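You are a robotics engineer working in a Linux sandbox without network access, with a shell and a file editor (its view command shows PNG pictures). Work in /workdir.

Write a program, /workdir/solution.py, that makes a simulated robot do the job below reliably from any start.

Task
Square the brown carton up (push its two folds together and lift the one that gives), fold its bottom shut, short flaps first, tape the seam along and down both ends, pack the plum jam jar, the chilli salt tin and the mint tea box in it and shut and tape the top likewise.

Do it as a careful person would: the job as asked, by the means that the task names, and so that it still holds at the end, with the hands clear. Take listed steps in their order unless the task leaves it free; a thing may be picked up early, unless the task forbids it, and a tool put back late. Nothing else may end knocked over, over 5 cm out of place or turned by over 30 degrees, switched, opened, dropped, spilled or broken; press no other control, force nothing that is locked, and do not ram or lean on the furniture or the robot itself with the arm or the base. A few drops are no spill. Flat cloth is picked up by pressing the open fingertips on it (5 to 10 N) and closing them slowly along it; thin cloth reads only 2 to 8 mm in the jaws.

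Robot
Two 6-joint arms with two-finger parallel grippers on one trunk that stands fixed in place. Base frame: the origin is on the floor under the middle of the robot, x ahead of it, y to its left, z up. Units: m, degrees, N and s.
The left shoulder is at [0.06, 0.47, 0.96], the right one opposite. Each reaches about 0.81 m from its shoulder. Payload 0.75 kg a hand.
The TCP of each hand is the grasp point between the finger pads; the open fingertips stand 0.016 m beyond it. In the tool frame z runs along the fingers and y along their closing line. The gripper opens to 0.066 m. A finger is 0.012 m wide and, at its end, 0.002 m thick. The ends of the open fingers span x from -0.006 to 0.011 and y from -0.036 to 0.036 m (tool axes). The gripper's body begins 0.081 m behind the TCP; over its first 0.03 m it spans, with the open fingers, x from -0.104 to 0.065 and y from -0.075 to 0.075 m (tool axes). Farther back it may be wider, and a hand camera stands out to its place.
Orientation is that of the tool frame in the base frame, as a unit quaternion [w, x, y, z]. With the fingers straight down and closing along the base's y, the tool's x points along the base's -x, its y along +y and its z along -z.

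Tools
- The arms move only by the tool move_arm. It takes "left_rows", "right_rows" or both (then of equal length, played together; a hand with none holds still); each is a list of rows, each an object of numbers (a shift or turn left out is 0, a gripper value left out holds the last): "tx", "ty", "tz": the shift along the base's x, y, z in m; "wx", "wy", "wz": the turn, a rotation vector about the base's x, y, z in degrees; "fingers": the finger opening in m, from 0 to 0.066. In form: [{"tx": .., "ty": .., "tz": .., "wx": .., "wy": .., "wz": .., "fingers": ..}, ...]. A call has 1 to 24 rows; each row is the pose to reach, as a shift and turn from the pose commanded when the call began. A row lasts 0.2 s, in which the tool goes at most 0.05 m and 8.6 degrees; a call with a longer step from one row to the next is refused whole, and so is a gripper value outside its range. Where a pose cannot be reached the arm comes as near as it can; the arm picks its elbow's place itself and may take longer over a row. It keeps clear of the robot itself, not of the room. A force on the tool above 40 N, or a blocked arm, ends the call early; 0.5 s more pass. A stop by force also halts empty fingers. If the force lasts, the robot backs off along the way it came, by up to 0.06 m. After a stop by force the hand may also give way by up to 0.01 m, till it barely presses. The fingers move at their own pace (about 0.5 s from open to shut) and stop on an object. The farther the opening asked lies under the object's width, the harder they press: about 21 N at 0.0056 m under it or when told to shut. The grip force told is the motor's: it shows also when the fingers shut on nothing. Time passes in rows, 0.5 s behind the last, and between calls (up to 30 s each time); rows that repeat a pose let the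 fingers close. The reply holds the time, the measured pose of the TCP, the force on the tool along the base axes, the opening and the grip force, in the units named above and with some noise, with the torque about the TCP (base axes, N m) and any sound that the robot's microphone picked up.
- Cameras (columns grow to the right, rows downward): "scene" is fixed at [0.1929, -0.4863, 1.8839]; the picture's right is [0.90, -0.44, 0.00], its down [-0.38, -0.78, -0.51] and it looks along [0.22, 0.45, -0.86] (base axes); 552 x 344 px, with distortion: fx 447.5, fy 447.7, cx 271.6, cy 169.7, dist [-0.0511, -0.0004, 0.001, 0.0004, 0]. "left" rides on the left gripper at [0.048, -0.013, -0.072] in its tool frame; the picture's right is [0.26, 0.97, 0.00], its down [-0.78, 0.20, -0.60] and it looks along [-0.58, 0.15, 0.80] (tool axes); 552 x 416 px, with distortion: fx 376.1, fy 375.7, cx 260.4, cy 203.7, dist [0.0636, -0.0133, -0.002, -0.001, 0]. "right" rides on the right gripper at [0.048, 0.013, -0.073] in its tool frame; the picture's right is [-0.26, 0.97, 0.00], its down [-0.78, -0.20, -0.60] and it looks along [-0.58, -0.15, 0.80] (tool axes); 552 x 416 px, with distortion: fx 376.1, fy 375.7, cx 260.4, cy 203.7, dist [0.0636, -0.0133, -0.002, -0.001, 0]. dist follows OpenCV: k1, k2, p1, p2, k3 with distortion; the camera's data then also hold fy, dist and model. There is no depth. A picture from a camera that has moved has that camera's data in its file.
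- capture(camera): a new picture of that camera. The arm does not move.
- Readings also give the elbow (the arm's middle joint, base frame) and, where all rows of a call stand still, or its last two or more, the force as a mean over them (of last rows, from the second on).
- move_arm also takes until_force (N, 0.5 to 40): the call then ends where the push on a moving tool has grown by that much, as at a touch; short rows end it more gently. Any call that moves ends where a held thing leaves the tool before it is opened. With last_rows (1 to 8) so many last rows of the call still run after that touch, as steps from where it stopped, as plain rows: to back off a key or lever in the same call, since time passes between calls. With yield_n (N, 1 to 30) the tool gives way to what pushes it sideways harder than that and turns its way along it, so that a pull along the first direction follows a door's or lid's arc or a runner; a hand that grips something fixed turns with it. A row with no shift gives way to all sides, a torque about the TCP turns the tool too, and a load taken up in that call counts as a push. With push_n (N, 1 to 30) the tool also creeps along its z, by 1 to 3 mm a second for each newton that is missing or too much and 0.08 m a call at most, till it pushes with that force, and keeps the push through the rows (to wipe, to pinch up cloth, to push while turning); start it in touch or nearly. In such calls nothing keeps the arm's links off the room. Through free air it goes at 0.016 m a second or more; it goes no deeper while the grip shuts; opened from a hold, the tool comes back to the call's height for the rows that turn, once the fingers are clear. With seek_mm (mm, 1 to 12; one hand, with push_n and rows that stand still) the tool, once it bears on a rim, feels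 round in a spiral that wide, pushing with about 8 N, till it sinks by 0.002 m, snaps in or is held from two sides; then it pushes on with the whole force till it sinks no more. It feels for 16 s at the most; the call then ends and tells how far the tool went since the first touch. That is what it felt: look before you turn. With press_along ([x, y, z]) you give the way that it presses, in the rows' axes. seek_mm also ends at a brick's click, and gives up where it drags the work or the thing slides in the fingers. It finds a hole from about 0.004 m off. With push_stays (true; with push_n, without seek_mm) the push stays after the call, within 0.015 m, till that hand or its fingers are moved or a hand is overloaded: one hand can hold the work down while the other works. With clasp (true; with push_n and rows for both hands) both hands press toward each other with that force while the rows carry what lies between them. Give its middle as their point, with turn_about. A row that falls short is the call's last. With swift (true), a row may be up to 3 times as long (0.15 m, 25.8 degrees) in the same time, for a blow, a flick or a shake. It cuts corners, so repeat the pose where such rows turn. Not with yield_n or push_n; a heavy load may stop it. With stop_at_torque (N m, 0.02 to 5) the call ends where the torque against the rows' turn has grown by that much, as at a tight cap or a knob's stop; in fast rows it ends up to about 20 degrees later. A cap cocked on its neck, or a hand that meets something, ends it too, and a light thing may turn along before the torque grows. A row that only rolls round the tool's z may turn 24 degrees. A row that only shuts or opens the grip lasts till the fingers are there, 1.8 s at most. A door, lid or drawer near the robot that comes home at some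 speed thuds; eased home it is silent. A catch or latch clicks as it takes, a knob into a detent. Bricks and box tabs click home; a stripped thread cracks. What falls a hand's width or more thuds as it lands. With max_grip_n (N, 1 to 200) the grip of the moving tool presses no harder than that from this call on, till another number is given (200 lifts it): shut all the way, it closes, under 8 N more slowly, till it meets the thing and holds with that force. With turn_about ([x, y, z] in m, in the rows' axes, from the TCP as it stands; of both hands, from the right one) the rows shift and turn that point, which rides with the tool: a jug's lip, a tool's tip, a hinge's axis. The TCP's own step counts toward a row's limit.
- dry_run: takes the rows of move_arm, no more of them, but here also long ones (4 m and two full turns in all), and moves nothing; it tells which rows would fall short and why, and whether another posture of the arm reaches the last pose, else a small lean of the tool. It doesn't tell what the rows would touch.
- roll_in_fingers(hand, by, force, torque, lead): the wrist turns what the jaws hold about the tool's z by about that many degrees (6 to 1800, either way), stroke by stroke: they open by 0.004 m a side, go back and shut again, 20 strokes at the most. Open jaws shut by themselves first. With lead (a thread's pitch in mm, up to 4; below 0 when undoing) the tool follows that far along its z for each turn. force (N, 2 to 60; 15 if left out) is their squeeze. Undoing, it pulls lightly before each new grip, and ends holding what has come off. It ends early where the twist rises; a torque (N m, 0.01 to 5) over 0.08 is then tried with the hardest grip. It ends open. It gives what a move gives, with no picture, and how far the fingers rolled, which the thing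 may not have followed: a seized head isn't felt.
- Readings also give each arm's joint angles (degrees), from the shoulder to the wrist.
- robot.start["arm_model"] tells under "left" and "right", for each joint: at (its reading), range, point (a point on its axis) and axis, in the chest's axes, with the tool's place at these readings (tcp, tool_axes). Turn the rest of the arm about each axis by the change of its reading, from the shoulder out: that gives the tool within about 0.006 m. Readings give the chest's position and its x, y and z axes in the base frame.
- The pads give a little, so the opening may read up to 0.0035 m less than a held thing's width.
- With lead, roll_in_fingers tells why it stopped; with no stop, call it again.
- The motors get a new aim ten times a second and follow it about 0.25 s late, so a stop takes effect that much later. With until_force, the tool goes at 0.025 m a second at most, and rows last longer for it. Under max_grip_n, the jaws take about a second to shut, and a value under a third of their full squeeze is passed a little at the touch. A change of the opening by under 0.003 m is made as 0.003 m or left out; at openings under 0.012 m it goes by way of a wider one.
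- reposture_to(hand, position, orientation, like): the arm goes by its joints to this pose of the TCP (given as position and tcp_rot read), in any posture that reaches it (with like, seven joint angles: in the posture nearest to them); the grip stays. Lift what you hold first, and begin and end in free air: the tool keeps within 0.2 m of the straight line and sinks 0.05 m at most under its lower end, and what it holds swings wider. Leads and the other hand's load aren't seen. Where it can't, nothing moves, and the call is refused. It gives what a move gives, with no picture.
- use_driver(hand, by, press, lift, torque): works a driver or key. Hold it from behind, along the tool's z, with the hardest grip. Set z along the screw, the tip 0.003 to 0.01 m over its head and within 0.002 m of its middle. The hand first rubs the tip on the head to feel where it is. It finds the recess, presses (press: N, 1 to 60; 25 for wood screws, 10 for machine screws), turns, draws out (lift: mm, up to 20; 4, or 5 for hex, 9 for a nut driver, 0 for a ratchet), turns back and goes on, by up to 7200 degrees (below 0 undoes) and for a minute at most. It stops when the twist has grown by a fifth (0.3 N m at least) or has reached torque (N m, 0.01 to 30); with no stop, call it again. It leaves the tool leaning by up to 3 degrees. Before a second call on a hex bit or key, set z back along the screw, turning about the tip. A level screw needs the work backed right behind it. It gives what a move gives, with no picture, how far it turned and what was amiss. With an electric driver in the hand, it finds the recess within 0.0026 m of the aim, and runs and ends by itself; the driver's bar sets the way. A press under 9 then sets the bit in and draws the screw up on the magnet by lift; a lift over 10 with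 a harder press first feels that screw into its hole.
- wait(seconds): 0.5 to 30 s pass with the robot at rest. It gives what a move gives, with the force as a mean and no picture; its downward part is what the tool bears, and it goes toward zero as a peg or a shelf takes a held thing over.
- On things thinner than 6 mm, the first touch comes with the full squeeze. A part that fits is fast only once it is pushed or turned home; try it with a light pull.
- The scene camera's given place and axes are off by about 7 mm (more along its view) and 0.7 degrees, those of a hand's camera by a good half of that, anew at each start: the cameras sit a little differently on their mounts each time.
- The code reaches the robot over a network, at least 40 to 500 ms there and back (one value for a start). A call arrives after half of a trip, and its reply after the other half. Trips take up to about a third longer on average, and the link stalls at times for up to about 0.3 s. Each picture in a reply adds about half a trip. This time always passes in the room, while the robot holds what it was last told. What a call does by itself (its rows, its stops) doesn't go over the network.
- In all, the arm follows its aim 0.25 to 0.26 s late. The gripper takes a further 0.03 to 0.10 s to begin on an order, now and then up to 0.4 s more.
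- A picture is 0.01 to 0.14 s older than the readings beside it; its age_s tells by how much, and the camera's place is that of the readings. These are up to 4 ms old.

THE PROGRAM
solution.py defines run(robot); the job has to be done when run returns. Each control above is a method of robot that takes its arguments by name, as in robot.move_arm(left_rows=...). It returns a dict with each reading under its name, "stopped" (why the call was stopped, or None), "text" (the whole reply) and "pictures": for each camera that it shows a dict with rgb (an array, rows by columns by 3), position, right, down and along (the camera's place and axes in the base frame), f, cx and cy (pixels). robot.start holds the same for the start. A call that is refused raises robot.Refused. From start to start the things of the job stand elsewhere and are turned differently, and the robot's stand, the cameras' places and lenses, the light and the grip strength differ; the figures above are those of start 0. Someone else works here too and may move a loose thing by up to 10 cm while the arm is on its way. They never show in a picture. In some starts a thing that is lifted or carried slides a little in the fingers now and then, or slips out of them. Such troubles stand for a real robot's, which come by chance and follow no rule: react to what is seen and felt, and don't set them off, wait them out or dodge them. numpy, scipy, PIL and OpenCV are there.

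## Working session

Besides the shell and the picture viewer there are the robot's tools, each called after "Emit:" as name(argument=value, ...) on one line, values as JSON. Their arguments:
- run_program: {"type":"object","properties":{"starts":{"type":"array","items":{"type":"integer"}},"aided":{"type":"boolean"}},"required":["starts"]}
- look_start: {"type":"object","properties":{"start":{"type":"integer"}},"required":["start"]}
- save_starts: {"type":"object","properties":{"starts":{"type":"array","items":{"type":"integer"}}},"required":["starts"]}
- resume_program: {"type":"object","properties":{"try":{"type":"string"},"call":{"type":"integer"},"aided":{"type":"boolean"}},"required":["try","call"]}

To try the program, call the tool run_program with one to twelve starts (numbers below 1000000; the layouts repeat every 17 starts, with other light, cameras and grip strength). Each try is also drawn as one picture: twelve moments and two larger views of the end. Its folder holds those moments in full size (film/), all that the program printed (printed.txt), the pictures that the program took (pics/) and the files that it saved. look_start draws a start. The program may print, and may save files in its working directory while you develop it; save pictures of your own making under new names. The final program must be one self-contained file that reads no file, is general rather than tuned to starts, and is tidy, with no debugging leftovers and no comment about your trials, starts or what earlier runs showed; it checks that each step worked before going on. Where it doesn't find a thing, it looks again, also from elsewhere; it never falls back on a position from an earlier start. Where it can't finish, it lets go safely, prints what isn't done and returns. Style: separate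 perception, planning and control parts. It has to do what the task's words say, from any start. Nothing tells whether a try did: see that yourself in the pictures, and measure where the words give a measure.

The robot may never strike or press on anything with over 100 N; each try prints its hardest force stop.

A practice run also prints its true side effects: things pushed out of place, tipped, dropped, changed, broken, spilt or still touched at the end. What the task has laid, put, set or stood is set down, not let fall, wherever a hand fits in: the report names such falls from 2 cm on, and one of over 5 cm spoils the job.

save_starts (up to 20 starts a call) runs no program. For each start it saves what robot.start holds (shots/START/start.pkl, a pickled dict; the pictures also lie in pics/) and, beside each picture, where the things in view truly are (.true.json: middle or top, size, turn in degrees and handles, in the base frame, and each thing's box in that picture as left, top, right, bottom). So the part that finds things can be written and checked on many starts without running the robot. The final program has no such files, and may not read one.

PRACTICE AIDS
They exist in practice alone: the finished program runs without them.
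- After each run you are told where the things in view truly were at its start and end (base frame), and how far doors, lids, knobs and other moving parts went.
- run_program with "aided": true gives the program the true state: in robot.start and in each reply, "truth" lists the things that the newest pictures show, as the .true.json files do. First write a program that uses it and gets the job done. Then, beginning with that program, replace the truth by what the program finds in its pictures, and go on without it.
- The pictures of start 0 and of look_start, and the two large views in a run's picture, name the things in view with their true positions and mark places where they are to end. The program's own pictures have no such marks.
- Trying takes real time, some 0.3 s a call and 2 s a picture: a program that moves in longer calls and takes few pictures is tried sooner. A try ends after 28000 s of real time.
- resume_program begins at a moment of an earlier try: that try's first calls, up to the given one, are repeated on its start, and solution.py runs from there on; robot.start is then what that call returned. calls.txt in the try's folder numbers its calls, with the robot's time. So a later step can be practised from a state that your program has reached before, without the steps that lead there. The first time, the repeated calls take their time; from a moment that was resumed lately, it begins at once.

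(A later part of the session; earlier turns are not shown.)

```bash
cd /workdir; cat src/c_perception.py
```

```text
# ======================================================================================
# Perception
# ======================================================================================

SCENE = "scene"
STEP, DARK_LINE, DARKER_LEFT = range(3)         # how an edge looks in a picture
TURNS = 12                                      # directions in which edges are mapped
FAINT, BOLD = 0.03, 0.12                        # least contrast of an edge of card, and of a coloured thing

Edges = namedtuple("Edges", "points along kind contrast")
Match = namedtuple("Match", "index pixels normals tried")


@dataclass(frozen=True)
class Camera:
    position: np.ndarray
    axes: np.ndarray                            # right, down and along, as columns
    focal: np.ndarray
    middle: np.ndarray
    distortion: np.ndarray

    def project(self, points):
        local = (points - self.position) @ self.axes
        depth = np.maximum(local[..., 2], 1e-3)
        x, y = local[..., 0] / depth, local[..., 1] / depth
        k1, k2, p1, p2 = self.distortion[:4]
        r2 = np.minimum(x * x + y * y, 1.5)
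        scale = 1 + r2 * (k1 + r2 * k2)
        return np.stack([x * scale + 2 * p1 * x * y + p2 * (r2 + 2 * x * x),
                         y * scale + 2 * p2 * x * y + p1 * (r2 + 2 * y * y)], -1) * self.focal + self.middle

    def moved(self, shift, turn, about):
        return replace(self, position=about + shift + turn @ (self.position - about), axes=turn @ self.axes)


def sample(image, pixels):
    """The image's values at any array of pixels; zero outside it."""
    flat = pixels.reshape(-1, 2).astype(np.float32)
    rows = np.vstack([flat, np.zeros((-len(flat) % 1024, 2), np.float32)]).reshape(-1, 1024, 2)
    values = cv2.remap(image, rows, None, cv2.INTER_LINEAR)
    return values.reshape(-1, *image.shape[2:])[:len(flat)].reshape(pixels.shape[:-1] + image.shape[2:])


def blur(image, sigma):
    return cv2.GaussianBlur(image, (0, 0), sigma)


class View:
    """A picture, where its camera is, and which of its pixels the robot does not hide."""

    def __init__(self, name, picture, joints, errors, hiding):
        self.name, self.joints = name, joints
        u, _, v = np.linalg.svd(np.column_stack([picture["right"], picture["down"], picture["along"]]))
        self.given = Camera(vec(*picture["position"]), u @ v, vec(picture["f"], picture.get("fy", picture["f"])),
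                            vec(picture["cx"], picture["cy"]), vec(*picture.get("dist", np.zeros(5))))
        self.camera = self.corrected(errors)
        self.log = blur(np.log(picture["rgb"].astype(np.float32) + 12), 0.7)
        free = np.ones(self.log.shape[:2], np.uint8)
        for part in hiding:
            ahead = part[(part - self.camera.position) @ self.camera.axes[:, 2] > 0.015]
            if len(ahead) > 2:
                cv2.fillConvexPoly(free, cv2.convexHull(self.camera.project(ahead).astype(np.int32)), 0)
        margin = 7 if name == SCENE else 31
        self.free = cv2.erode(free, np.ones((margin, margin))).astype(np.float32)

    def corrected(self, errors):
        """The camera, given the errors (mm and degrees) of its mount and of its arm's joints and place."""
        camera = self.given
        camera = camera.moved(camera.axes @ errors[:3] / 1000, from_rotvec(camera.axes @ errors[3:6]), camera.position)
        if self.name == SCENE:
            return camera
        read, true = forward(self.name, self.joints), forward(self.name, self.joints + errors[6:12])
        return camera.moved(true.p - read.p + errors[12:] / 1000, true.R @ read.R.T, read.p)

    def scale(self, point):
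        """Pixels to the metre at a point."""
        return self.camera.focal[0] / np.linalg.norm(point - self.camera.position)

    def sees(self, points, boxes=()):
        """Which points are in the picture, with neither the robot nor a box before them."""
        seen = sample(self.free, self.camera.project(points)) > 0.99
        for box in boxes:
            start = (points - box.centre) @ box.axes
            ray = (self.camera.position - points) @ box.axes + 1e-12
            ends = (np.stack([-box.half, box.half])[:, None] * 0.999 - start) / ray
            enter, leave = ends.min(0).max(1), ends.max(0).min(1)
            seen &= (enter > leave) | (leave * np.linalg.norm(ray, axis=1) < 0.001)
        return seen

    def tints(self, points):
        """How much redder than green, and greener than blue, the picture is at points than the table is."""
        table = TABLE * Z + table_grid((0.3, -0.5), (0.7, 0.55), 0.02)
        wood = sample(self.log, self.camera.project(table[self.sees(table)]))
        wood = np.median(wood, 0) if len(wood) > 40 else vec(0.33, 0.2, 0)
        return -np.diff(sample(self.log, self.camera.project(points)) - wood, axis=-1)

    def edge_maps(self, slack, contrast):
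        """How much an edge of each direction stands out within so many pixels of each pixel."""
        smooth = blur(self.log, max(0.6, slack / 4))
        dx, dy = (cv2.Sobel(smooth, -1, *order) / 8 for order in ((1, 0), (0, 1)))
        xx, xy, yy = (blur((a * b).sum(2), max(1.0, slack / 3)) for a, b in ((dx, dx), (dx, dy), (dy, dy)))
        size = np.sqrt(np.hypot(xx - yy, 2 * xy))
        strength = size / (size + 0.4 * contrast / max(1.0, slack / 4)) * self.free
        direction = np.degrees(np.arctan2(2 * xy, xx - yy)) / 2
        maps = []
        for turn in np.arange(TURNS) * 180 / TURNS:
            found = blur((strength * np.exp(-(wrap(direction - turn, 180) / 14) ** 2)).astype(np.float32), slack / 2)
            maps.append((found - blur(found, 3 * slack)) * self.free)
        return np.vstack(maps)


def line_edges(segments, contrast):
    """Edges from (start, end, kind) triples."""
    rows = []
    for start, end, kind in segments:
        start, run = vec(*start), vec(*end) - start
        count = max(2, round(np.linalg.norm(run) / 0.008))
        rows += [(start + run * (index + 0.5) / count, unit(run), kind, contrast) for index in range(count)]
    return Edges(*map(np.array, zip(*rows)))


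def circle_segments(centre, radius, kind, count=16):
    corners = [vec(*centre) + rz(360 * index / count) @ X * radius * 1.012 for index in range(count + 1)]
    return [(start, end, kind) for start, end in zip(corners, corners[1:])]


def placed(edges, origin, axes):
    return edges._replace(points=origin + edges.points @ axes.T, along=edges.along @ axes.T)


def picked(edges, index):
    return Edges(*(field[index] for field in edges))


def flat_edges():
    """Outline, slots and creases of the flat carton's upper layer."""
    def at(x, y):
        return x, y, FLAT_TOP - TABLE - 0.035 * max(y - 0.03, 0)

    segments = [(at(-0.04, 0.03), at(0.04, 0.03), DARK_LINE)]
    for s in (1, -1):
        near, far = sorted((s * 0.055, s * 0.115))
        segments += [(at(s * 0.1235, -0.175), at(s * 0.1235, 0.025), STEP),
                     (at(near, -0.177), at(far, -0.177), STEP), (at(near, 0.177), at(far, 0.177), STEP),
                     (at(near, 0.027), at(far, 0.027), DARKER_LEFT), (at(far, 0.033), at(near, 0.033), DARKER_LEFT),
                     (at(s * LONG_CREASE, -0.175), at(s * LONG_CREASE, 0.025), DARK_LINE),
                     (at(s * SHORT_CREASE, 0.035), at(s * SHORT_CREASE, 0.175), DARK_LINE)]
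    return line_edges(segments, FAINT)


FLAT_EDGES = flat_edges()


def image_normals(camera, edges):
    """Pixels of the edge points, and the unit vectors to the left of the edges there."""
    pixels = camera.project(edges.points)
    along = camera.project(edges.points + 0.001 * edges.along) - pixels
    along /= np.linalg.norm(along, axis=-1, keepdims=True) + 1e-9
    return pixels, along[..., ::-1] * (1, -1)


def match_edges(view, edges, boxes, reach):
    """Finds each visible edge point within so many pixels across its edge."""
    index = np.flatnonzero(view.sees(edges.points, boxes))
    if not len(index):
        return Match(index, np.zeros((0, 2)), np.zeros((0, 2)), 0)
    edges = picked(edges, index)
    pixels, normals = image_normals(view.camera, edges)
    wide = int(np.clip(0.0035 * view.scale(edges.points.mean(0)), 2, 5))
    across, along = np.arange(-reach - wide, reach + wide + 1), np.arange(-wide, wide + 1)
    grid = (pixels[:, None, None] + across[:, None, None] * normals[:, None, None]
            + along[:, None] * (normals[:, ::-1] * (1, -1))[:, None, None])
    colour = sample(view.log, grid).mean(2)
    light, count = colour.mean(2), 2 * reach + 1
    change = colour[:, wide + 1:][:, :count] - colour[:, wide - 1:][:, :count]
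    line = (light[:, :count] + light[:, -count:]) / 2 - light[:, wide:-wide]
    response = np.choose(edges.kind[:, None], [np.linalg.norm(change, axis=2), line, -change.mean(2)])
    best = (response * (1 - 0.5 * np.linspace(-1, 1, count) ** 2)).argmax(1)
    before, peak, after = (response[np.arange(len(best)), np.clip(best + k, 0, count - 1)] for k in (-1, 0, 1))
    offset = best - reach + np.clip(0.5 * (before - after) / np.minimum(before - 2 * peak + after, -1e-6), -1, 1)
    free = sample(view.free, grid[:, :, wide]).min(1) > 0.99
    good = free & (best > 0) & (best < count - 1) & (peak > edges.contrast)
    return Match(index[good], (pixels + normals * offset[:, None])[good], normals[good], free.sum())


def fit_edges(views, model, spread, reaches, camera=lambda view, values: view.camera):
    """Fits values, zero beforehand give or take their spread, so that a model's edges lie on those in the views.

    model(values) gives edges and the boxes that may hide them. Returns the values, their uncertainty,
    and for each view how many edge points were confirmed and how many were looked for.
    """
    values = np.zeros(len(spread))

    def misses(values):
        points = model(values)[0].points
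        return [((camera(view, values).project(points[match.index]) - match.pixels) * match.normals).sum(1)
                for view, match in zip(views, matches)]

    for reach in reaches:
        edges, boxes = model(values)
        matches = [match_edges(view, edges, boxes, max(2, round(reach * (0.5 if view.name == SCENE else 1))))
                   for view in views]
        noise = np.concatenate([np.full(len(match.index), max(0.8, reach / 4) * (0.6 if view.name == SCENE else 1))
                                for view, match in zip(views, matches)])
        miss = np.concatenate(misses(values)) / noise
        slopes = np.column_stack([(np.concatenate(misses(values + 0.01 * step)) / noise - miss) / 0.01
                                  for step in np.diag(spread)])
        change = np.zeros(len(spread))
        for softness in (1e4, 300, 30, 6, 2, 1, 1, 1):
            weighted = slopes.T / (1 + (miss + slopes @ change) ** 2 / softness) / 4
            covariance = np.linalg.inv(weighted @ slopes + np.eye(len(spread)))
            change = -covariance @ (weighted @ miss + values / spread)
        values = values + change * spread
        for view in views:
            view.camera = camera(view, values)
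    counts = [((np.abs(miss) < (1.0 if view.name == SCENE else 2.0)).sum(), match.tried)
              for view, miss, match in zip(views, misses(values), matches)]
    return values, np.sqrt(np.diag(covariance)) * spread, np.array(counts)


def edge_scores(view, maps, edges, shifts):
    """How well a view's edge maps bear out edges, for each of many shifts of them."""
    normals = image_normals(view.camera, edges)[1]
    turn = np.round(np.degrees(np.arctan2(normals[:, 1], normals[:, 0])) * TURNS / 180).astype(int) % TURNS
    pixels = view.camera.project(edges.points + shifts[:, None])
    height = view.free.shape[0]
    inside = (pixels[..., 1] > 0) & (pixels[..., 1] < height - 1)
    pixels[..., 1] += turn * height
    return (sample(maps, pixels) * inside).sum(1)


def table_grid(low, high, step):
    return np.array(list(product(np.arange(low[0], high[0] + 1e-6, step), np.arange(low[1], high[1] + 1e-6, step), [0])))


def nudged(thing, values):
    """The thing shifted by the first two values and turned by the third."""
    return replace(thing, centre=thing.centre + vec(*values[:2], 0), yaw=wrap(thing.yaw + values[2]))


def search(views, shape, thing, shifts, turns, step, keep, weights=1):
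    """The few best poses, all unlike each other, among weighted shifts and turns of a thing with that shape."""
    scores = np.zeros((len(turns), len(shifts)))
    for view in views:
        maps = view.edge_maps(max(1.5, 0.7 * step * view.scale(thing.centre)), shape(thing)[0].contrast.min())
        for row, turn in zip(scores, turns):
            edges, boxes = shape(nudged(thing, (0, 0, turn)))
            edges = picked(edges, slice(None, None, 2))
            if boxes:
                edges = picked(edges, view.sees(edges.points, boxes))
            if len(edges.points):
                row += edge_scores(view, maps, edges, shifts)
    scores *= weights
    found = []
    for _ in range(keep):
        turn, shift = np.unravel_index(scores.argmax(), scores.shape)
        found.append(nudged(thing, (*shifts[shift, :2], turns[turn])))
        scores[np.ix_(np.abs(wrap(turns - turns[turn])) < 13, np.linalg.norm(shifts - shifts[shift], axis=1) < 2.5 * step)] = -9
    return found


def flat_shape(flat):
    return placed(FLAT_EDGES, flat.centre, flat.axes), ()


def fit_pose(views, shape, thing, reaches=(8, 6, 4, 3)):
    """The thing moved onto its edges in the views, and the share of its edge points that confirm it."""
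    values, _, counts = fit_edges(views, lambda values: shape(nudged(thing, values)), vec(0.01, 0.01, 5), reaches)
    return nudged(thing, values), counts[:, 0].sum() / max(counts[:, 1].sum(), 0.5 * len(shape(thing)[0].points))


def find_flat(views):
    """The flat carton anywhere on the table."""
    guesses = search(views, flat_shape, Flat(TABLE * Z, 0), table_grid((0.26, -0.2), (0.62, 0.3), 0.01),
                     np.arange(-180, 180, 4.0), 0.01, 6)
    return max((fit_pose(views, flat_shape, guess) for guess in guesses), key=lambda fit: fit[1])


HAND_SPREAD = vec(4, 4, 4, 0.45, 0.45, 0.45, 1, 1, 1, 3, 3, 4, 2.5, 2.5, 1.5)
ERROR_SPREAD = {SCENE: vec(6, 6, 9, 0.7, 0.7, 0.7), LEFT: HAND_SPREAD, RIGHT: HAND_SPREAD}


def register(view, flat):
    """Moves a hand's camera to where it sees the flat carton as its picture does. Tells how well that went."""
    fits, given = [], view.camera
    for guess in search([view], flat_shape, flat, table_grid((-0.06, -0.06), (0.06, 0.06), 0.006),
                        np.arange(-14, 14.1, 2), 0.008, 3):
        view.camera = first = given.moved(flat.centre - guess.centre, rz(flat.yaw - guess.yaw), guess.centre)
        counts = fit_edges([view], lambda values: flat_shape(flat), vec(0.01, 0.01, 0.015, 4, 4, 4), (14, 10, 7, 5, 4),
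                           lambda _, values: first.moved(values[:3], from_rotvec(values[3:]), flat.centre))[2][0]
        fits.append((counts[0] / max(counts[1], 80), view.camera))
        view.camera = given
    share, view.camera = max(fits, key=lambda fit: fit[0])
    return share


def calibrate(scene, hand_views, flat):
    """Errors of the cameras' mounts and of the joints, and the true place of the flat carton that all views show."""
    views = [scene] + [view for view in hand_views if register(view, flat) > 0.55]
    ends = np.cumsum([3] + [len(spread) for spread in ERROR_SPREAD.values()])

    def errors(values):
        return dict(zip(ERROR_SPREAD, np.split(values, ends)[1:]))

    values, _, counts = fit_edges(views, lambda values: flat_shape(nudged(flat, values)),
                                  np.r_[0.03, 0.03, 3, np.concatenate(list(ERROR_SPREAD.values()))], (5, 10, 6, 4, 4),
                                  lambda view, values: view.corrected(errors(values)[view.name]))
    agreeing = [view.name for view, (good, tried) in zip(views, counts) if good > 0.5 * tried]
    if SCENE not in agreeing or min(map(agreeing.count, SIDE)) < 5:
        raise Trouble("the views of the flat carton do not agree")
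    return errors(values), nudged(flat, values)
```

```bash
cd /workdir; cat src/c_perception2.py
```

```text
def gun_edges():
    """Rims of the roll, its core and the roller, and the edges of the handle."""
    rim = GUN_ROLL + 0.024 * Z
    segments = (circle_segments(rim, 0.0535, STEP, 20) + circle_segments(rim, 0.0363, DARK_LINE, 20)
                + circle_segments(0.024 * Z, 0.0125, STEP, 6))
    segments += [((-0.288, y, z), (-0.172, y, z), STEP) for y in (0.023, 0.044) for z in (0.0155, -0.0155)]
    segments += [((x, 0.026, 0.014), (x, 0.041, 0.014), STEP) for x in (-0.294, -0.167)]
    return line_edges(segments, BOLD)


GUN_EDGES = gun_edges()
GUN_RED = (0.74, -0.11)
GUN_RED_SPOTS = np.array([vec(x, 0.0335, 0.015) for x in np.linspace(-0.28, -0.18, 6)]
                         + [GUN_ROLL + rz(turn) @ vec(0.024, 0, 0.024) for turn in range(0, 360, 60)])


def gun_shape(gun, axes=None):
    axes = gun.axes if axes is None else axes
    handle = GUN_BOXES[1]
    return placed(GUN_EDGES, gun.centre, axes), [Box(gun.centre + axes @ handle.centre, axes, handle.half - 0.002)]


def top_shape(thing):
    """Rim of the top of a thing to pack."""
    half = thing.item.half
    sides = [(rz(turn) @ vec(half, -half, 0), rz(turn) @ vec(half, half, 0), STEP) for turn in range(0, 360, 90)]
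    rim = line_edges(sides if thing.item.square else circle_segments(0 * Z, half, STEP), BOLD)
    return placed(rim, thing.centre, thing.axes), ()


def panel_edges(faces, ticks):
    """Sides and end of a panel whose half sizes are one, on some of its faces."""
    def spread(count):
        return (np.arange(count) + 0.5) * 2 / count - 1

    rows = [(vec(side, up, face), Y, STEP, FAINT) for face in faces for side in (-1, 1) for up in spread(6)]
    rows += [(vec(along, 1, face), X, STEP, FAINT) for face in faces for along in spread(ticks)]
    return Edges(*map(np.array, zip(*rows)))


WALL_EDGES, FLAP_EDGES = panel_edges((-1,), 12), panel_edges((-1, 1), 12)


def panel_shape(box, edges):
    return placed(edges._replace(points=edges.points * box.half), box.centre, box.axes)


def carton_shape(carton):
    boxes = carton.panels()
    parts = [panel_shape(box, WALL_EDGES if index < 4 else FLAP_EDGES) for index, box in enumerate(boxes)]
    return Edges(*map(np.concatenate, zip(*parts))), boxes


def shifts_within(radius, step):
    grid = table_grid((-radius, -radius), (radius, radius), step)
    return grid[np.linalg.norm(grid, axis=1) <= radius + 1e-6]


def best_fit(fits):
    return max(fits, key=lambda fit: fit[1])


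def find_near(views, shape, thing, radius, turn):
    """The thing within that many metres and degrees of where it was, and how well the views confirm it."""
    step = float(np.clip(radius / 8, 0.004, 0.008))
    guesses = search(views, shape, thing, shifts_within(radius, step), np.linspace(-turn, turn, 2 * round(turn / 4) + 1),
                     step, 2 if radius < 0.05 else 5)
    return best_fit(fit_pose(views, shape, guess, (12, 8, 6, 4)) for guess in guesses)


def likeness(views, tint, spots, places):
    """How well the views show a tint at all of some spots round each of many places, from 0 to 1."""
    total, count = 0, 1e-3
    for view in views:
        points = places[:, None] + spots
        red, green = np.moveaxis(view.tints(points) - tint, -1, 0)
        seen = view.sees(points.reshape(-1, 3)).reshape(red.shape)
        total += (seen * np.exp(-((red - 0.3 * green) / (0.11 + 0.15 * abs(tint[0]))) ** 2 - (green / 0.4) ** 2)).sum(1)
        count += seen.sum(1)
    return total / np.maximum(count, len(spots) / 2)


def find_gun(views, gun, radius, turn):
    """The tape gun, by its red parts and its edges, within that many metres and degrees of where it was."""
    def redness(gun, shifts):
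        return likeness(views, GUN_RED, GUN_RED_SPOTS @ gun.axes.T, gun.centre + shifts) ** 2

    step = float(np.clip(radius / 8, 0.004, 0.008))
    shifts, turns = shifts_within(radius, step), np.arange(-turn, turn + 1, 4.0)
    guesses = search(views, gun_shape, gun, shifts, turns, step, 3,
                     np.array([redness(nudged(gun, (0, 0, angle)), shifts) for angle in turns]))
    fits = [fit_pose(views, gun_shape, guess, (14, 10, 6, 4)) for guess in guesses]
    return best_fit((found, min(share, redness(found, np.zeros((1, 3)))[0] * 2)) for found, share in fits)


def find_standing(views, thing, radius):
    """A thing to pack, by its tint and its rim, within that many metres of where it was."""
    def alike(places):
        return likeness(views, thing.item.tint, np.array([rz(turn) @ X * 0.018 for turn in range(0, 360, 30)]), places)

    step = 0.004 if radius < 0.15 else 0.006
    shifts = shifts_within(radius, step)
    turns = np.arange(-45, 45, 7.5) if thing.item.square else np.zeros(1)
    guesses = search(views, top_shape, thing, shifts, turns, step, 4, alike(thing.centre + shifts))
    fits = [fit_pose(views, top_shape, guess, (14, 10, 6, 4)) for guess in guesses]
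    return best_fit((found, share * alike(found.centre[None])[0] ** 0.3) for found, share in fits)


def bent(carton, values):
    """The carton nudged by three values, sheared by the fourth, and with its upper flaps turned by the rest."""
    shear = carton.shear + values[3]
    rise = HALF_SHORT * (cosd(shear) - cosd(carton.shear)) * (carton.attitude == "lying")
    moved = nudged(carton, values)
    return replace(moved, centre=moved.centre + rise * Z, shear=shear, upper=tuple(carton.upper + values[4:]))


def scan_flaps(views, carton):
    """The carton with each upper flap at the angle, within its play, that the views bear out best."""
    maps = [view.edge_maps(max(1.5, 0.003 * view.scale(carton.centre)), FAINT) for view in views]

    def score(option):
        boxes = option.panels()
        edges = panel_shape(boxes[4 + wall], FLAP_EDGES)
        seen = [picked(edges, view.sees(edges.points, boxes)) for view in views]
        return sum(edge_scores(*parts, np.zeros((1, 3)))[0] for parts in zip(views, maps, seen) if len(parts[2].points))

    for wall in (INNER, OUTER, FAR, NEAR):
        turns = sorted(np.arange(-carton.play[wall], carton.play[wall] + 1, 4.0), key=abs)
        carton = max((bent(carton, np.eye(8)[4 + wall] * turn) for turn in turns), key=score)
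    return carton


def find_carton(views, carton, radius):
    """The carton, flat or squared, within that many metres of where it was, and how well the views confirm it."""
    turn = 8 if radius < 0.05 else 40
    if carton.attitude == "flat":
        return find_near(views, flat_shape, carton, radius, turn)
    carton = scan_flaps(views, find_near(views, carton_shape, carton, radius, turn)[0])
    values, _, counts = fit_edges(views, lambda values: carton_shape(bent(carton, values)),
                                  vec(0.01, 0.01, 4, 4, *np.clip(carton.play, 0.5, 5)), (10, 8, 6, 4))
    return bent(carton, values), counts[:, 0].sum() / max(counts[:, 1].sum(), 100)


def find_hold(views, hand, hold):
    """How the gun hangs in the hand that has this pose."""
    def changed(values):
        return Hold(hold.along + values[0], hold.depth + values[1], hold.swing + values[2])

    def model(values):
        return gun_shape(Gun(hand.p + hand.R @ changed(values).roller, 0), hand.R @ changed(values).axes)

    values, _, counts = fit_edges(views, model, vec(0.006, 0.002, 1.5), (20, 14, 8, 6, 4))
    return changed(values), counts[:, 0].sum() / max(counts[:, 1].sum(), 30)


class Eyes:
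    """Takes pictures and knows the errors of the cameras."""

    def __init__(self, robot, arms):
        self.robot, self.arms = robot, arms
        self.errors = {name: np.zeros(len(spread)) for name, spread in ERROR_SPREAD.items()}

    def view(self, name, loads=True):
        picture = self.robot.capture(camera=name)["pictures"][name]
        hiding = [part for hand in SIDE for part in self.arms.parts(hand, loads)]
        return View(name, picture, None if name == SCENE else self.arms.read(name), self.errors[name], hiding)

    def views(self, hands, loads=True):
        return [self.view(name, loads) for name in (SCENE, *hands)]
```

```bash
cd /workdir; cat src/d_planning.py src/d_planning2.py
```

```text
# ======================================================================================
# Planning
# ======================================================================================

REACH = 0.598                                   # of the wrist from the shoulder, short of a straight arm
PARKED = vec(-45, -20, 112, 0, 88, -20)         # clear of the scene camera's view of the table
ASIDE = vec(0, -20, 112, 0, 88, 0)              # clear of its view of the carton
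CLUTTER = Box(vec(0.5, 0, 0.78), np.eye(3), vec(0.3, 0.6, 0.04))      # whatever lies about at first
BACK_OF_TABLE = Box(vec(0.83, 0.1, 0.95), np.eye(3), vec(0.2, 0.3, 0.25))
WORK = Carton(vec(0.38, 0.015, MIDDLE_HEIGHT["bottom up"]), -43, "bottom up")
GUN_REST = Gun(vec(0.56, 0.42, GUN_HEIGHT), 8)

Load = namedtuple("Load", "weight centre contact parts")        # in tool axes
NO_LOAD = Load(0.0, 0 * Z, TIP * Z, ())


def reachable(hand, pose):
    """The pose, leant towards the shoulder about the fingertips as far as the reach demands."""
    tip = pose.p + TIP * pose.R[:, 2]
    axis = unit(np.cross(pose.R[:, 2], tip - shoulder(hand)))
    for lean in np.arange(0, 25, 0.5):
        leant = at_tip(tip, from_rotvec(axis * lean) @ pose.R, pose.opening)
        if np.linalg.norm(leant.p - HAND * leant.R[:, 2] - shoulder(hand)) <= REACH:
            return leant
    raise OutOfReach(f"the {hand} arm cannot reach {np.round(pose.p, 3)}")


def sample_motion(start, steps, speed, turn):
    """Rows of (joint angles, opening) for each hand, in straight lines through steps of poses."""
    rows, q = [], dict(start)
    origin = {hand: forward(hand, q[hand]) for hand in q}
    for step in steps:
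        count = 1 + int(max(max(np.linalg.norm(pose.p - origin[hand].p) / speed,
                                np.linalg.norm(to_rotvec(pose.R @ origin[hand].R.T)) / turn)
                            for hand, pose in step.items()) - 1e-6)
        for index in range(1, count + 1):
            for hand, pose in step.items():
                q[hand] = nearest_posture(hand, reachable(hand, between(origin[hand], pose, index / count)), q[hand])
                if joint_margin(q[hand]) < 0:
                    raise OutOfReach(f"a joint of the {hand} arm would meet its limit")
            rows.append({hand: (q[hand], pose.opening) for hand, pose in step.items()})
        origin.update(step)
    return rows


def joint_line(hand, start, end):
    """Joint angles from start to end, in steps that the tool can make in a row."""
    way = [forward(hand, start + (end - start) * share).p for share in np.linspace(0, 1, 9)]
    turn = np.linalg.norm(np.abs(end - start) @ [[1, 0, 0], [0, 1, 0], [0, 1, 0], [0, 0, 1], [0, 1, 0], [0, 0, 1]])
    count = 1 + int(max(np.linalg.norm(np.diff(way, axis=0), axis=1).max() * 8 / 0.042, turn / 8))
    return [start + (end - start) * index / count for index in range(1, count + 1)]


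def clearance(parts, boxes, other=None):
    """Least distance of an arm's parts from boxes and from a tree of the other arm's points."""
    points = np.concatenate(parts)
    least = min(box_distance(points, box).min() for box in boxes)
    return least if other is None else min(least, other.query(points, distance_upper_bound=0.06)[0].min() - 0.012)


def find_route(hand, start, end, opening, load, boxes, other):
    """Joint angles that lead an arm from start to end, clear of the boxes and of the other arm."""
    def room(q):
        return clearance(arm_parts(hand, q, opening, load.parts), boxes, other)

    def ways_out(q):
        pose, ways = forward(hand, q, opening), [[q]]
        for shift in (0.05 * Z, 0.11 * Z, 0.18 * Z, -0.07 * pose.R[:, 2]):
            try:
                rows = sample_motion({hand: q}, [{hand: shifted(pose, shift)}], 0.03, 7)
                ways.append([q] + [row[hand][0] for row in rows])
            except OutOfReach:
                pass
        ways += [way + joint_line(hand, way[-1], way[-1] - vec(0, lift, 0, 0, 0, 0))
                 for way in (ways[0], ways[-1]) for lift in (15, 32)]
        need = min(0.015, room(q) - 0.003)
        return [way for way in ways if all(room(angles) >= need for angles in way[1:])], need

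    (outs, need_out), (ins, need_in) = ways_out(start), ways_out(end)
    options = [(out, joint_line(hand, out[-1], back[-1]), back) for out in outs for back in ins]
    options += [(out, joint_line(hand, out[-1], ASIDE) + joint_line(hand, ASIDE, back[-1]), back)
                for out in outs for back in ins]
    for out, middle, back in sorted(options, key=lambda option: sum(map(len, option))):
        needs = np.minimum(0.02, 0.005 + np.minimum(need_out + 0.004 * np.arange(len(middle)) - 0.005,
                                                    need_in + 0.004 * np.arange(len(middle))[::-1] - 0.005))
        if all(room(q) >= need for q, need in zip(middle, needs)):
            return out[1:] + middle + back[-2::-1]
    raise Trouble(f"no free way for the {hand} arm")


def looking(hand, target, R, distance):
    """Pose whose camera sees a point between the open fingers."""
    side = SIDE[hand]
    return Pose(target - R @ (vec(0.048, -0.013 * side, -0.072) + distance * unit((-0.62, 0.13 * side, 0.78))), R, OPEN)


def calibration_postures(hand, flat, count=7):
    """Postures as unlike each other as can be from which a hand's camera sees the flat carton, in a short round."""
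    options = []
    for sway, pitch, roll, distance in product(range(-45, 46, 15), range(-50, 21, 14), range(-120, 121, 30),
                                               (0.27, 0.35)):
        R = rz(heading(flat.centre - shoulder(hand))) @ rx(sway) @ ry(pitch) @ rz(roll) @ DOWN
        pose = looking(hand, flat.point(0, 0.015, 0), R, distance)
        if pose.p[2] - flat.centre[2] < 0.7 * distance - 0.045:
            continue
        if np.linalg.norm(pose.p - HAND * R[:, 2] - shoulder(hand)) < REACH - 0.01:
            q = postures(hand, pose)[0]
            if (abs(q[3]) < 75 and 25 < q[4] < 112 and abs(q[5]) < 100
                    and clearance(arm_parts(hand, q, OPEN), ROOM + [BACK_OF_TABLE]) > 0.04):
                options.append(q)
    if len(options) < count:
        raise Trouble(f"the {hand} hand cannot get a good view of the carton")
    options = np.array(options)
    scaled = options / vec(25, 25, 35, 45, 30, 70)
    chosen = [np.linalg.norm(scaled - scaled.mean(0), axis=1).argmax()]
    while len(chosen) < count:
        chosen.append(np.linalg.norm(scaled[:, None] - scaled[chosen], axis=2).min(1).argmax())
    return min(permutations(options[chosen]),
               key=lambda order: np.abs(np.diff([ASIDE, *order, ASIDE], axis=0)).max(1).sum())


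def both(value_of):
    return {hand: value_of(hand) for hand in SIDE}


def raised(step, height):
    return {hand: shifted(pose, height * Z) for hand, pose in step.items()}


def overlooking(hand, target):
    """A pose from which a hand's camera sees what lies round a point."""
    return reachable(hand, looking(hand, target, rz(heading(target - shoulder(hand))) @ ry(-5) @ DOWN, 0.33))


# ---- Squaring the carton up ----

def opened(flat, angle):
    """The carton that the flat one becomes when its near fold is lifted by that angle."""
    return Carton(flat.point(0, 0.075 - HALF_SHORT * cosd(angle), 0.002 + HALF_SHORT * sind(angle)), flat.yaw,
                  "lying", 90 - angle)


def drag_stroke(flat, place):
    """Poses of the flat carton in a stroke that takes it to its place, or as near as the hands can turn it."""
    turn = wrap(place.yaw - flat.yaw)
    strokes = 1 + int(abs(turn) / 46)
    end = place.centre if strokes == 1 else vec(0.4, *place.centre[1:])
    return [Flat(flat.centre + (end - flat.centre) * share, flat.yaw + turn / strokes * share)
            for share in np.linspace(0, 1, 7)]


def dragging(stroke):
    """Both hands' fingertips on the flat carton along a stroke."""
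    middle = (stroke[0].yaw + stroke[-1].yaw) / 2
    return [both(lambda hand: at_tip(flat.point(*rz(-middle) @ Y * 0.1 * SIDE[hand]) + 0.011 * Z,
                                     rx(-8 * SIDE[hand]) @ DOWN)) for flat in stroke]


def squaring_place(flat, gun, things):
    """Where the flat carton has room to be squared, and whether the gun would be in its way."""
    least = max(thing.centre[1] for thing in things) + 0.31
    gun_points = np.concatenate(GUN_PARTS) @ gun.axes.T + gun.centre
    most = min(0.07, gun_points[:, 1].min() - 0.26)
    place = Flat(vec(0.47, max(least, min(most, flat.centre[1])), TABLE), 0)
    first = drag_stroke(flat, place)
    boxes = [box for pose in (*first[1:], *drag_stroke(first[-1], place), opened(place, 135)) for box in pose.boxes()]
    return place, clearance([gun_points], boxes) < 0.012


def pinning(flat, short, height):
    """Left fingertips so far short of the upper layer's edge, beneath which the lower layer stands out a little."""
    return at_tip(flat.point(-0.1195 - short, 0.085, height), flat.axes @ ry(-45) @ frame(-Z, Y))


def hooking(flat, angle):
    """Right hand with its lower finger under the near fold, which it has lifted by that angle."""
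    tilt = np.interp(angle, [45, 100], [18, 45])
    fold = vec(-0.04, -0.03, 0.007) + rx(-angle) @ vec(0, -0.152, 0) - 0.002 * sind(angle) * Y
    under = rx(min(tilt - 5, 90 - angle)) @ Z * np.interp(angle, [30, 80], [0.0105, 0.02])
    return at_tip(flat.point(*(fold - under)), flat.axes @ rx(tilt) @ DOWN, 0.05, -1)


def hook_push(flat, angle):
    """Force that pushes the two folds together and keeps the finger under the near one."""
    return flat.axes @ vec(-0.3, 1, -0.6 * min(angle / 60, 1)) * np.interp(angle, [8, 30, 60], [5, 3, 2])


# ---- Standing it up and turning it over ----

def pinching(carton, tipped, opening, back=0.0):
    """Both hands at the short bottom flaps of a carton that is tipped so far from lying towards bottom up."""
    def pose(hand):
        R = carton.axes @ ry(tipped - 62) @ DOWN
        return Pose(carton.point(*ry(tipped) @ vec(-0.1095, HALF_LONG * SIDE[hand], 0)) - back * R[:, 2], R, opening)

    return both(pose)


def pinching_from_above(carton, opening):
    return {hand: pose._replace(R=carton.axes @ ry(-10 * SIDE[hand]) @ DOWN)
            for hand, pose in pinching(carton, 90, opening).items()}


def moved_to(carton, place, share, height):
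    """The carton so far on its way to a place, with its middle at that height."""
    centre = carton.centre + (place.centre - carton.centre) * share
    return replace(carton, centre=vec(*centre[:2], height), yaw=carton.yaw + wrap(place.yaw - carton.yaw) * share)


def standing_up(carton):
    """Steps that lift the lying carton, tip it and set it down bottom up, and the carton as it then stands."""
    lifted = replace(carton, centre=vec(0.45, min(carton.centre[1], 0.04), 0.885))
    stood = Carton(vec(0.345, 0, MIDDLE_HEIGHT["bottom up"]), 0, "bottom up", carton.shear)
    steps = [pinching(replace(carton, centre=carton.centre + 0.03 * Z), 0, 0.0)]
    steps += [pinching(moved_to(lifted, stood, share, 0.885 + 0.007 * sind(180 * share)), 90 * share, 0.0)
              for share in np.linspace(0, 1, 10)]
    return steps, stood


def spinning(carton):
    """Steps that carry the standing carton by its flaps to the work place."""
    low = MIDDLE_HEIGHT["bottom up"] - 0.001
    way = [(share, low + 0.011) for share in np.linspace(0, 1, 7)] + [(1, low)]
    return [pinching_from_above(moved_to(carton, WORK, *point), 0.0) for point in way]


def clasping(middle, yaw, turned, slope, gap):
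    """The hands on the end walls: the open left one turns the carton, the right one's tips are the pivot."""
    axes, up = rz(yaw), ry(-turned) @ Z
    fingers = -(cosd(slope) * Y + sind(slope) * up)
    left = axes @ frame(fingers, np.cross(fingers, ry(-turned) @ X))
    right = axes @ frame(cosd(48) * Y - sind(48) * ry(-20) @ Z, ry(-20) @ Z) @ rz(-90)
    return {LEFT: at_tip(middle + axes @ Y * (0.109 + gap + 0.004 * abs(sind(slope))), left, OPEN),
            RIGHT: at_tip(middle - axes @ Y * (0.111 + gap), right)}


def turning_over(carton):
    """(middle, yaw, turned, slope) at each stage of turning the clasped carton over and setting it down."""
    here, there, end = carton.centre * (1, 1, 0), vec(0.365, 0.03, 0), WORK.centre * (1, 1, 0)
    stages = [(here + 0.85 * Z, carton.yaw, 0, 30), (here + 0.862 * Z, carton.yaw, 0, 28), (there + 0.875 * Z, -28, 0, 10)]
    stages += [(there + height * Z, -28, turned, slope) for turned, slope, height in (
        (20, 5, 0.895), (45, 0, 0.9), (70, 0, 0.9), (90, 0, 0.9), (112, 0, 0.895), (135, 0, 0.89), (160, -3, 0.88),
        (180, -6, 0.85))]
    return stages + [(end + 0.825 * Z, WORK.yaw, 180, -18), (end + 0.805 * Z, WORK.yaw, 180, -22)]


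# ---- Folding flaps ----

SHORT_FLAP, LONG_FLAP = {LEFT: FAR, RIGHT: NEAR}, {LEFT: INNER, RIGHT: OUTER}


def overfolding(carton, angle, off=0.002):
    """Both hands on the short flaps of the empty carton, which they can fold far past level."""
    radius, lean = np.interp(angle, [110, 150], [0.05, 0.035]), np.interp(angle, [0, 90, 120, 170], [25, 18, 14, 0])
    return both(lambda hand: at_tip(carton.flap_point(SHORT_FLAP[hand], angle, radius, off, 0.008),
                                    carton.axes @ rx(-SIDE[hand] * lean) @ ry(-6) @ DOWN))


def spreading(carton, walls, angle):
    """Both hands on the inner faces of two opposite flaps."""
    if walls is SHORT_FLAP:
        turns, radius, off = {LEFT: ry(-10), RIGHT: ry(0)}, 0.055, -0.004
    else:
        turns, radius, off = {LEFT: ry(-18) @ rx(-5), RIGHT: rx(20) @ ry(8)}, 0.06, -0.007
    return both(lambda hand: at_tip(carton.flap_point(walls[hand], angle, radius, off), carton.axes @ turns[hand] @ DOWN))


def tucking(carton, angle, off=0.002, radius=0.052, along=0.012):
    """Both hands on the short flaps of the full carton: the left one shut, the right one with its nearer finger."""
    return {LEFT: at_tip(carton.flap_point(FAR, angle, radius, off + 0.002, along), carton.axes @ rx(-42) @ rz(-90) @ DOWN),
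            RIGHT: at_tip(carton.flap_point(NEAR, angle, radius, off, along), carton.axes @ rx(10) @ ry(3) @ DOWN, OPEN, -1)}


def straddling(carton, depth):
    """The open right hand with a finger on each short flap."""
    return at_tip(carton.point(0.026, 0.046, SHORT_CREASE - depth), carton.axes @ rx(10) @ ry(3) @ DOWN, OPEN, 1)


def folding_long(carton, hand, angle, off=0.005, radius=0.06):
    """A hand on its long flap; the two pass each other at the seam."""
    if hand == LEFT:
        turn, along = rx(-14) @ ry(-34), 0.025
    else:
        turn, along = rz(-12) @ ry(np.interp(angle, [0, 60], [35, 55])), -0.012
    return at_tip(carton.flap_point(LONG_FLAP[hand], angle, radius, off, along), carton.axes @ turn @ DOWN)


def barring(carton, along, height=0.0, across=-0.024):
    """The right fingers laid across the seam, which holds both long flaps down."""
    R = carton.axes @ rz(-12) @ ry(62) @ DOWN
    return at_tip(carton.point(across, along, carton.top - carton.centre[2] + height) + 0.003 * R[:, 0], R)


# ---- The tape gun ----

WALL = HALF_LONG + 0.002 + ROLLER               # from the carton's middle to the roller on an end wall


def gun_grasp(gun, skew=0.0):
    R = rz(gun.yaw + skew) @ ry(-25) @ DOWN @ rz(180)
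    return Pose(gun.point(Hold.along, 0.033, -0.0025), R, 0.05)


def gun_hover(gun, skew):
    return shifted(gun_grasp(gun, skew), gun.axes @ vec(0.035, 0, 0.11))


def gun_skew(gun):
    """How far the hand must be turned from the gun's line to keep its last joint off its limit."""
    for skew in sorted(range(-24, 25, 2), key=abs):
        poses = (gun_grasp(gun, skew), gun_hover(gun, skew), shifted(gun_grasp(gun, skew), 0.2 * Z))
        rolls = np.array([postures(LEFT, reachable(LEFT, pose))[0][5] for pose in poses])
        if np.abs(rolls).max() < 168 and np.ptp(rolls) < 90:
            return skew
    raise OutOfReach("the left hand cannot take the tape gun")


def gun_load(hold, weight=4.0):
    return Load(weight, vec(0.05, 0, 0.06), hold.roller, [hold.roller + part @ hold.axes.T for part in GUN_PARTS])


def rolling(hold, carton, along, height, lean):
    """Left hand with the roller so far along the seam and above the top, and the gun leant ahead so far."""
    R = carton.axes @ rx(-lean) @ np.column_stack([-Z, -Y, -X]) @ hold.axes.T
    return Pose(carton.point(0, along, carton.top - carton.centre[2] + height) - R @ hold.roller, R, 0.0)


def inspecting(hand, carton):
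    """A pose from which a hand's camera sees its end wall of the shut carton, and the top."""
    side = SIDE[hand]
    R = carton.axes @ (rz(-55) if hand == LEFT else rz(90)) @ ry(-10) @ DOWN
    return reachable(hand, looking(hand, carton.point(0, side * 0.09, 0.03), R, 0.24))


# ---- Packing ----

Slot = namedtuple("Slot", "along floor tilt")
SLOTS = (Slot(-0.062, 0.748, -3), Slot(0.002, 0.7445, 12), Slot(0.066, 0.748, 25))
GRIP_DEPTH = 0.01                               # of the tool's centre point under a thing's top


def share_slots(things):
    """The farther off a thing stands, the more the hand leans to reach it, and the farther is its slot."""
    order = sorted(things, key=lambda thing: np.linalg.norm(thing.centre - shoulder(RIGHT)))
    return {thing.item: slot for thing, slot in zip(order, SLOTS)}


def thing_grasp(thing, tilt, others):
    """The right hand round a thing's top, turned so that the fingers miss its neighbours. Also gives that turn."""
    def pose(yaw):
        return reachable(RIGHT, Pose(thing.centre - GRIP_DEPTH * Z, rz(yaw) @ ry(-tilt) @ DOWN, OPEN))

    def merit(yaw):
        room = clearance(arm_parts(RIGHT, postures(RIGHT, pose(yaw))[0], OPEN)[:-2], ROOM[1:] + others)
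        return min(room, 0.012) - abs(yaw - 10) * 1e-5

    yaw = max(wrap(thing.yaw, 90) + vec(-90, 0, 90) if thing.item.square else range(-60, 91, 15), key=merit)
    return pose(yaw), yaw


def thing_load(thing, grasp):
    box, = thing.boxes()
    outline = box.centre + box_outline(-box.half, box.half, 0.014) @ box.axes.T
    return Load(1.0, 0.02 * Z, TIP * Z, [(outline - grasp.p) @ grasp.R])


def in_slot(carton, item, slot):
    return Standing(vec(*carton.point(0, slot.along, 0)[:2], slot.floor + item.height), carton.yaw, item)
```

```bash
cd /workdir; cat src/e_control.py
```

```text
# ======================================================================================
# Control
# ======================================================================================

FRICTION = vec(0.2, 0.7, 0.4, 0.2, 0.14, 0.33)      # degrees by which each joint trails its aim
STIFFNESS = vec(100, 265, 227, 25, 50, 12)          # N m for a radian


def sag(hand, q):
    """How far the arm's own weight turns each joint, with the opposite sign."""
    _, R, joints, axes = chain(hand, q)
    upper, fore, tool = rz(-SIDE[hand] * q[0]) @ ry(q[1]), unit(joints[3] - joints[2]), R[:, 2]
    levers = np.array([0 * Z, 1.13 * upper[:, 2] + 0.12 * upper[:, 0] + 0.52 * fore + 0.2 * tool,
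                       0.53 * fore + 0.1 * tool, 0.64 * tool - 0.06 * R[:, 0], 0.33 * tool - 0.04 * R[:, 0], 0 * Z])
    return (axes * np.cross(levers, Z)).sum(1)


@dataclass
class Arm:
    """What an arm was last told, and what is known of its errors and its load."""
    hand: str
    goal: np.ndarray                    # true joint angles aimed at
    opening: float
    offsets: np.ndarray                 # true less read joint angles
    way: np.ndarray                     # the way each joint last moved, from -1 to 1
    bias: np.ndarray                    # correction learnt in this posture
    base: np.ndarray                    # true less modelled place of the whole arm
    push: np.ndarray                    # force that it is meant to exert
    load: Load = NO_LOAD
    sent: Pose = None                   # pose last commanded
    sure: bool = False                  # whether that pose is known exactly

    def command(self):
        """Pose to command so that the soft arm comes to rest at its goal and exerts its push."""
        q, R, weight = self.goal, forward(self.hand, self.goal).R, self.load.weight * Z
        moment = np.cross(R @ self.load.centre, weight) + np.cross(R @ self.load.contact, self.push)
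        give = np.degrees(jacobian(self.hand, q).T @ np.r_[weight + self.push, moment] / STIFFNESS)
        return forward(self.hand, q - self.offsets + sag(self.hand, q) + FRICTION * self.way + self.bias + give)


class Arms:
    """Moves both arms by true poses."""

    def __init__(self, robot):
        self.robot, self.reply, self.heard = robot, robot.start, ""
        self.arm = {hand: Arm(hand, self.read(hand), OPEN, *np.zeros((3, 6)), *np.zeros((2, 3))) for hand in SIDE}
        for arm in self.arm.values():
            arm.sent = arm.command()

    def read(self, hand):
        return np.delete(self.reply[hand + "_joint angles"], 2)

    def joints(self, hand):
        return self.read(hand) + self.arm[hand].offsets

    def width(self, hand):
        return self.reply[hand + "_gripper_width"]

    def force(self, hand):
        return vec(*self.reply[hand + "_contact_force"])

    def pose(self, hand):
        return shifted(forward(hand, self.joints(hand), self.width(hand)), self.arm[hand].base)

    def goal(self, hand):
        return shifted(forward(hand, self.arm[hand].goal, self.arm[hand].opening), self.arm[hand].base)

    def lack(self, hand):
        """From where a hand is to where it is meant to be."""
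        return self.goal(hand).p - self.pose(hand).p

    def parts(self, hand, loaded):
        arm = self.arm[hand]
        return [part + arm.base for part in arm_parts(hand, self.joints(hand), self.width(hand),
                                                      arm.load.parts if loaded else ())]

    def set_errors(self, hand, offsets, base):
        arm = self.arm[hand]
        arm.goal, arm.offsets, arm.base = arm.goal + offsets - arm.offsets, offsets, base

    def carry(self, hand, load):
        self.arm[hand].load = load

    def note(self, reply):
        self.reply = reply
        self.heard += "".join(line for line in reply["text"].split("\n") if line.startswith("heard"))

    def wait(self, seconds):
        self.note(self.robot.wait(seconds=seconds))

    def play(self, rows, push=None, **options):
        """Sends rows of (joint angles, opening), split where a row would be too long. A push builds up gently."""
        orders = []
        state = {hand: replace(self.arm[hand]) for hand in rows[0]}
        changes = {hand: (push or {}).get(hand, 0 * Z) - arm.push for hand, arm in state.items()}
        ramp = 1 + int(max(map(np.linalg.norm, changes.values())) / 3)
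        for number, row in enumerate(rows + rows[-1:] * (ramp - len(rows))):
            before, state = state, {hand: replace(arm) for hand, arm in state.items()}
            for hand, arm in state.items():
                q, arm.opening = row[hand]
                arm.way, arm.goal = np.clip(arm.way + (q - arm.goal) / 0.15, -1, 1), q
                arm.push = arm.push + changes[hand] / ramp * (number < ramp)
                arm.sent = arm.command()
            count = 1 + int(max(max(np.linalg.norm(arm.sent.p - before[hand].sent.p) / 0.048,
                                    np.linalg.norm(to_rotvec(arm.sent.R @ before[hand].sent.R.T)) / 8.3)
                                for hand, arm in state.items()))
            orders += [{hand: replace(arm, sent=between(before[hand].sent, arm.sent, index / count))
                        for hand, arm in state.items()} for index in range(1, count + 1)]
        for first in range(0, len(orders), 21):
            self.send(orders[first:first + 21], options)

    def send(self, orders, options):
        keys = ("tx", "ty", "tz", "wx", "wy", "wz", "fingers")
        rows = {}
        for hand in orders[0]:
            origin = self.arm[hand].sent
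            rows[hand + "_rows"] = [
                dict(zip(keys, map(float, (*arm.sent.p - origin.p, *to_rotvec(arm.sent.R @ origin.R.T), arm.opening))))
                for arm in (order[hand] for order in orders)]
        self.note(self.robot.move_arm(**rows, **options))
        self.arm.update(orders[-1])
        if self.reply["stopped"] or "out of reach" in self.reply["text"]:
            for hand in orders[0]:
                arm = self.arm[hand]
                arm.goal, arm.push, arm.sure = self.joints(hand), 0 * Z, False
                arm.sent = arm.command()
            raise Trouble(f"a move was cut short: {self.reply['stopped'] or 'out of reach'}")

    def follow(self, steps, speed=0.035, turn=7, push=None, **options):
        """Takes the hands through steps of poses, at so many metres and degrees a row."""
        start = {hand: self.arm[hand].goal for hand in steps[0]}
        steps = [{hand: shifted(pose, -self.arm[hand].base) for hand, pose in step.items()} for step in steps]
        self.play(sample_motion(start, steps, speed, turn), push, **options)

    def move(self, hand, *poses, push=None, **options):
        self.follow([{hand: pose} for pose in poses], push=None if push is None else {hand: push}, **options)

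    def shift(self, shifts, **options):
        self.follow([{hand: shifted(self.goal(hand), shift) for hand, shift in shifts.items()}], **options)

    def grip(self, hands, opening, **options):
        self.play([{hand: (self.arm[hand].goal, opening) for hand in hands}], **options)

    def settle(self, *hands):
        """Works off what the joints lack of their aim. For free air only."""
        for _ in range(3):
            late = [hand for hand in hands if np.linalg.norm(self.lack(hand)) > 0.0015]
            if not late:
                return
            for hand in late:
                arm = self.arm[hand]
                lack = arm.goal - self.joints(hand)
                lack[np.abs(lack) < 0.06] = 0
                arm.way = np.where(lack, np.sign(lack), arm.way)
                arm.bias = np.clip(arm.bias + 0.8 * lack, -0.8, 0.8)
            self.play([{hand: (self.arm[hand].goal, self.arm[hand].opening) for hand in late}])

    def reposture(self, hand, q):
        """Goes to joint angles by an absolute command, after which the commanded pose is known again."""
        arm = replace(self.arm[hand], goal=q, way=np.sign(q - self.arm[hand].goal), bias=np.zeros(6), push=0 * Z)
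        sent = arm.command()
        x, y, z, w = map(float, Rotation.from_matrix(sent.R).as_quat())
        self.note(self.robot.reposture_to(hand=hand, position=sent.p.tolist(), orientation=[w, x, y, z],
                                          like=np.insert(q, 2, 0).tolist()))
        self.arm[hand] = replace(arm, sent=sent, sure=not self.reply["stopped"])
        if self.reply["stopped"]:
            raise Trouble(f"a move was cut short: {self.reply['stopped']}")

    def posture(self, hand, pose, flipped=False):
        return postures(hand, reachable(hand, shifted(pose, -self.arm[hand].base)))[flipped]

    def travel(self, targets, boxes):
        """Takes each hand round the boxes to a pose or to joint angles; together where they keep apart."""
        places = {hand: arm.goal for hand, arm in self.arm.items()}
        openings = {hand: getattr(targets.get(hand), "opening", arm.opening) for hand, arm in self.arm.items()}

        def points(hand, q):
            return np.concatenate(arm_parts(hand, q, openings[hand], self.arm[hand].load.parts))

        routes = {}
        for hand, target in targets.items():
            end = self.posture(hand, target) if isinstance(target, Pose) else target
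            if joint_margin(end) < 0:
                raise OutOfReach(f"a joint of the {hand} arm would meet its limit")
            other = RIGHT if hand == LEFT else LEFT
            routes[hand] = find_route(hand, places[hand], end, openings[hand], self.arm[hand].load,
                                      ROOM + boxes, cKDTree(points(other, places[other])))
            places[hand], self.arm[hand].bias = end, np.zeros(6)
        rows = [{hand: (route[min(index, len(route) - 1)], openings[hand]) for hand, route in routes.items()}
                for index in range(max(map(len, routes.values())))]
        if len(routes) == 1 or all(cKDTree(points(LEFT, row[LEFT][0])).query(
                points(RIGHT, row[RIGHT][0]), distance_upper_bound=0.025)[0].min() > 0.025 for row in rows):
            self.play(rows)
        else:
            for hand, route in routes.items():
                self.play([{hand: (q, openings[hand])} for q in route])
```

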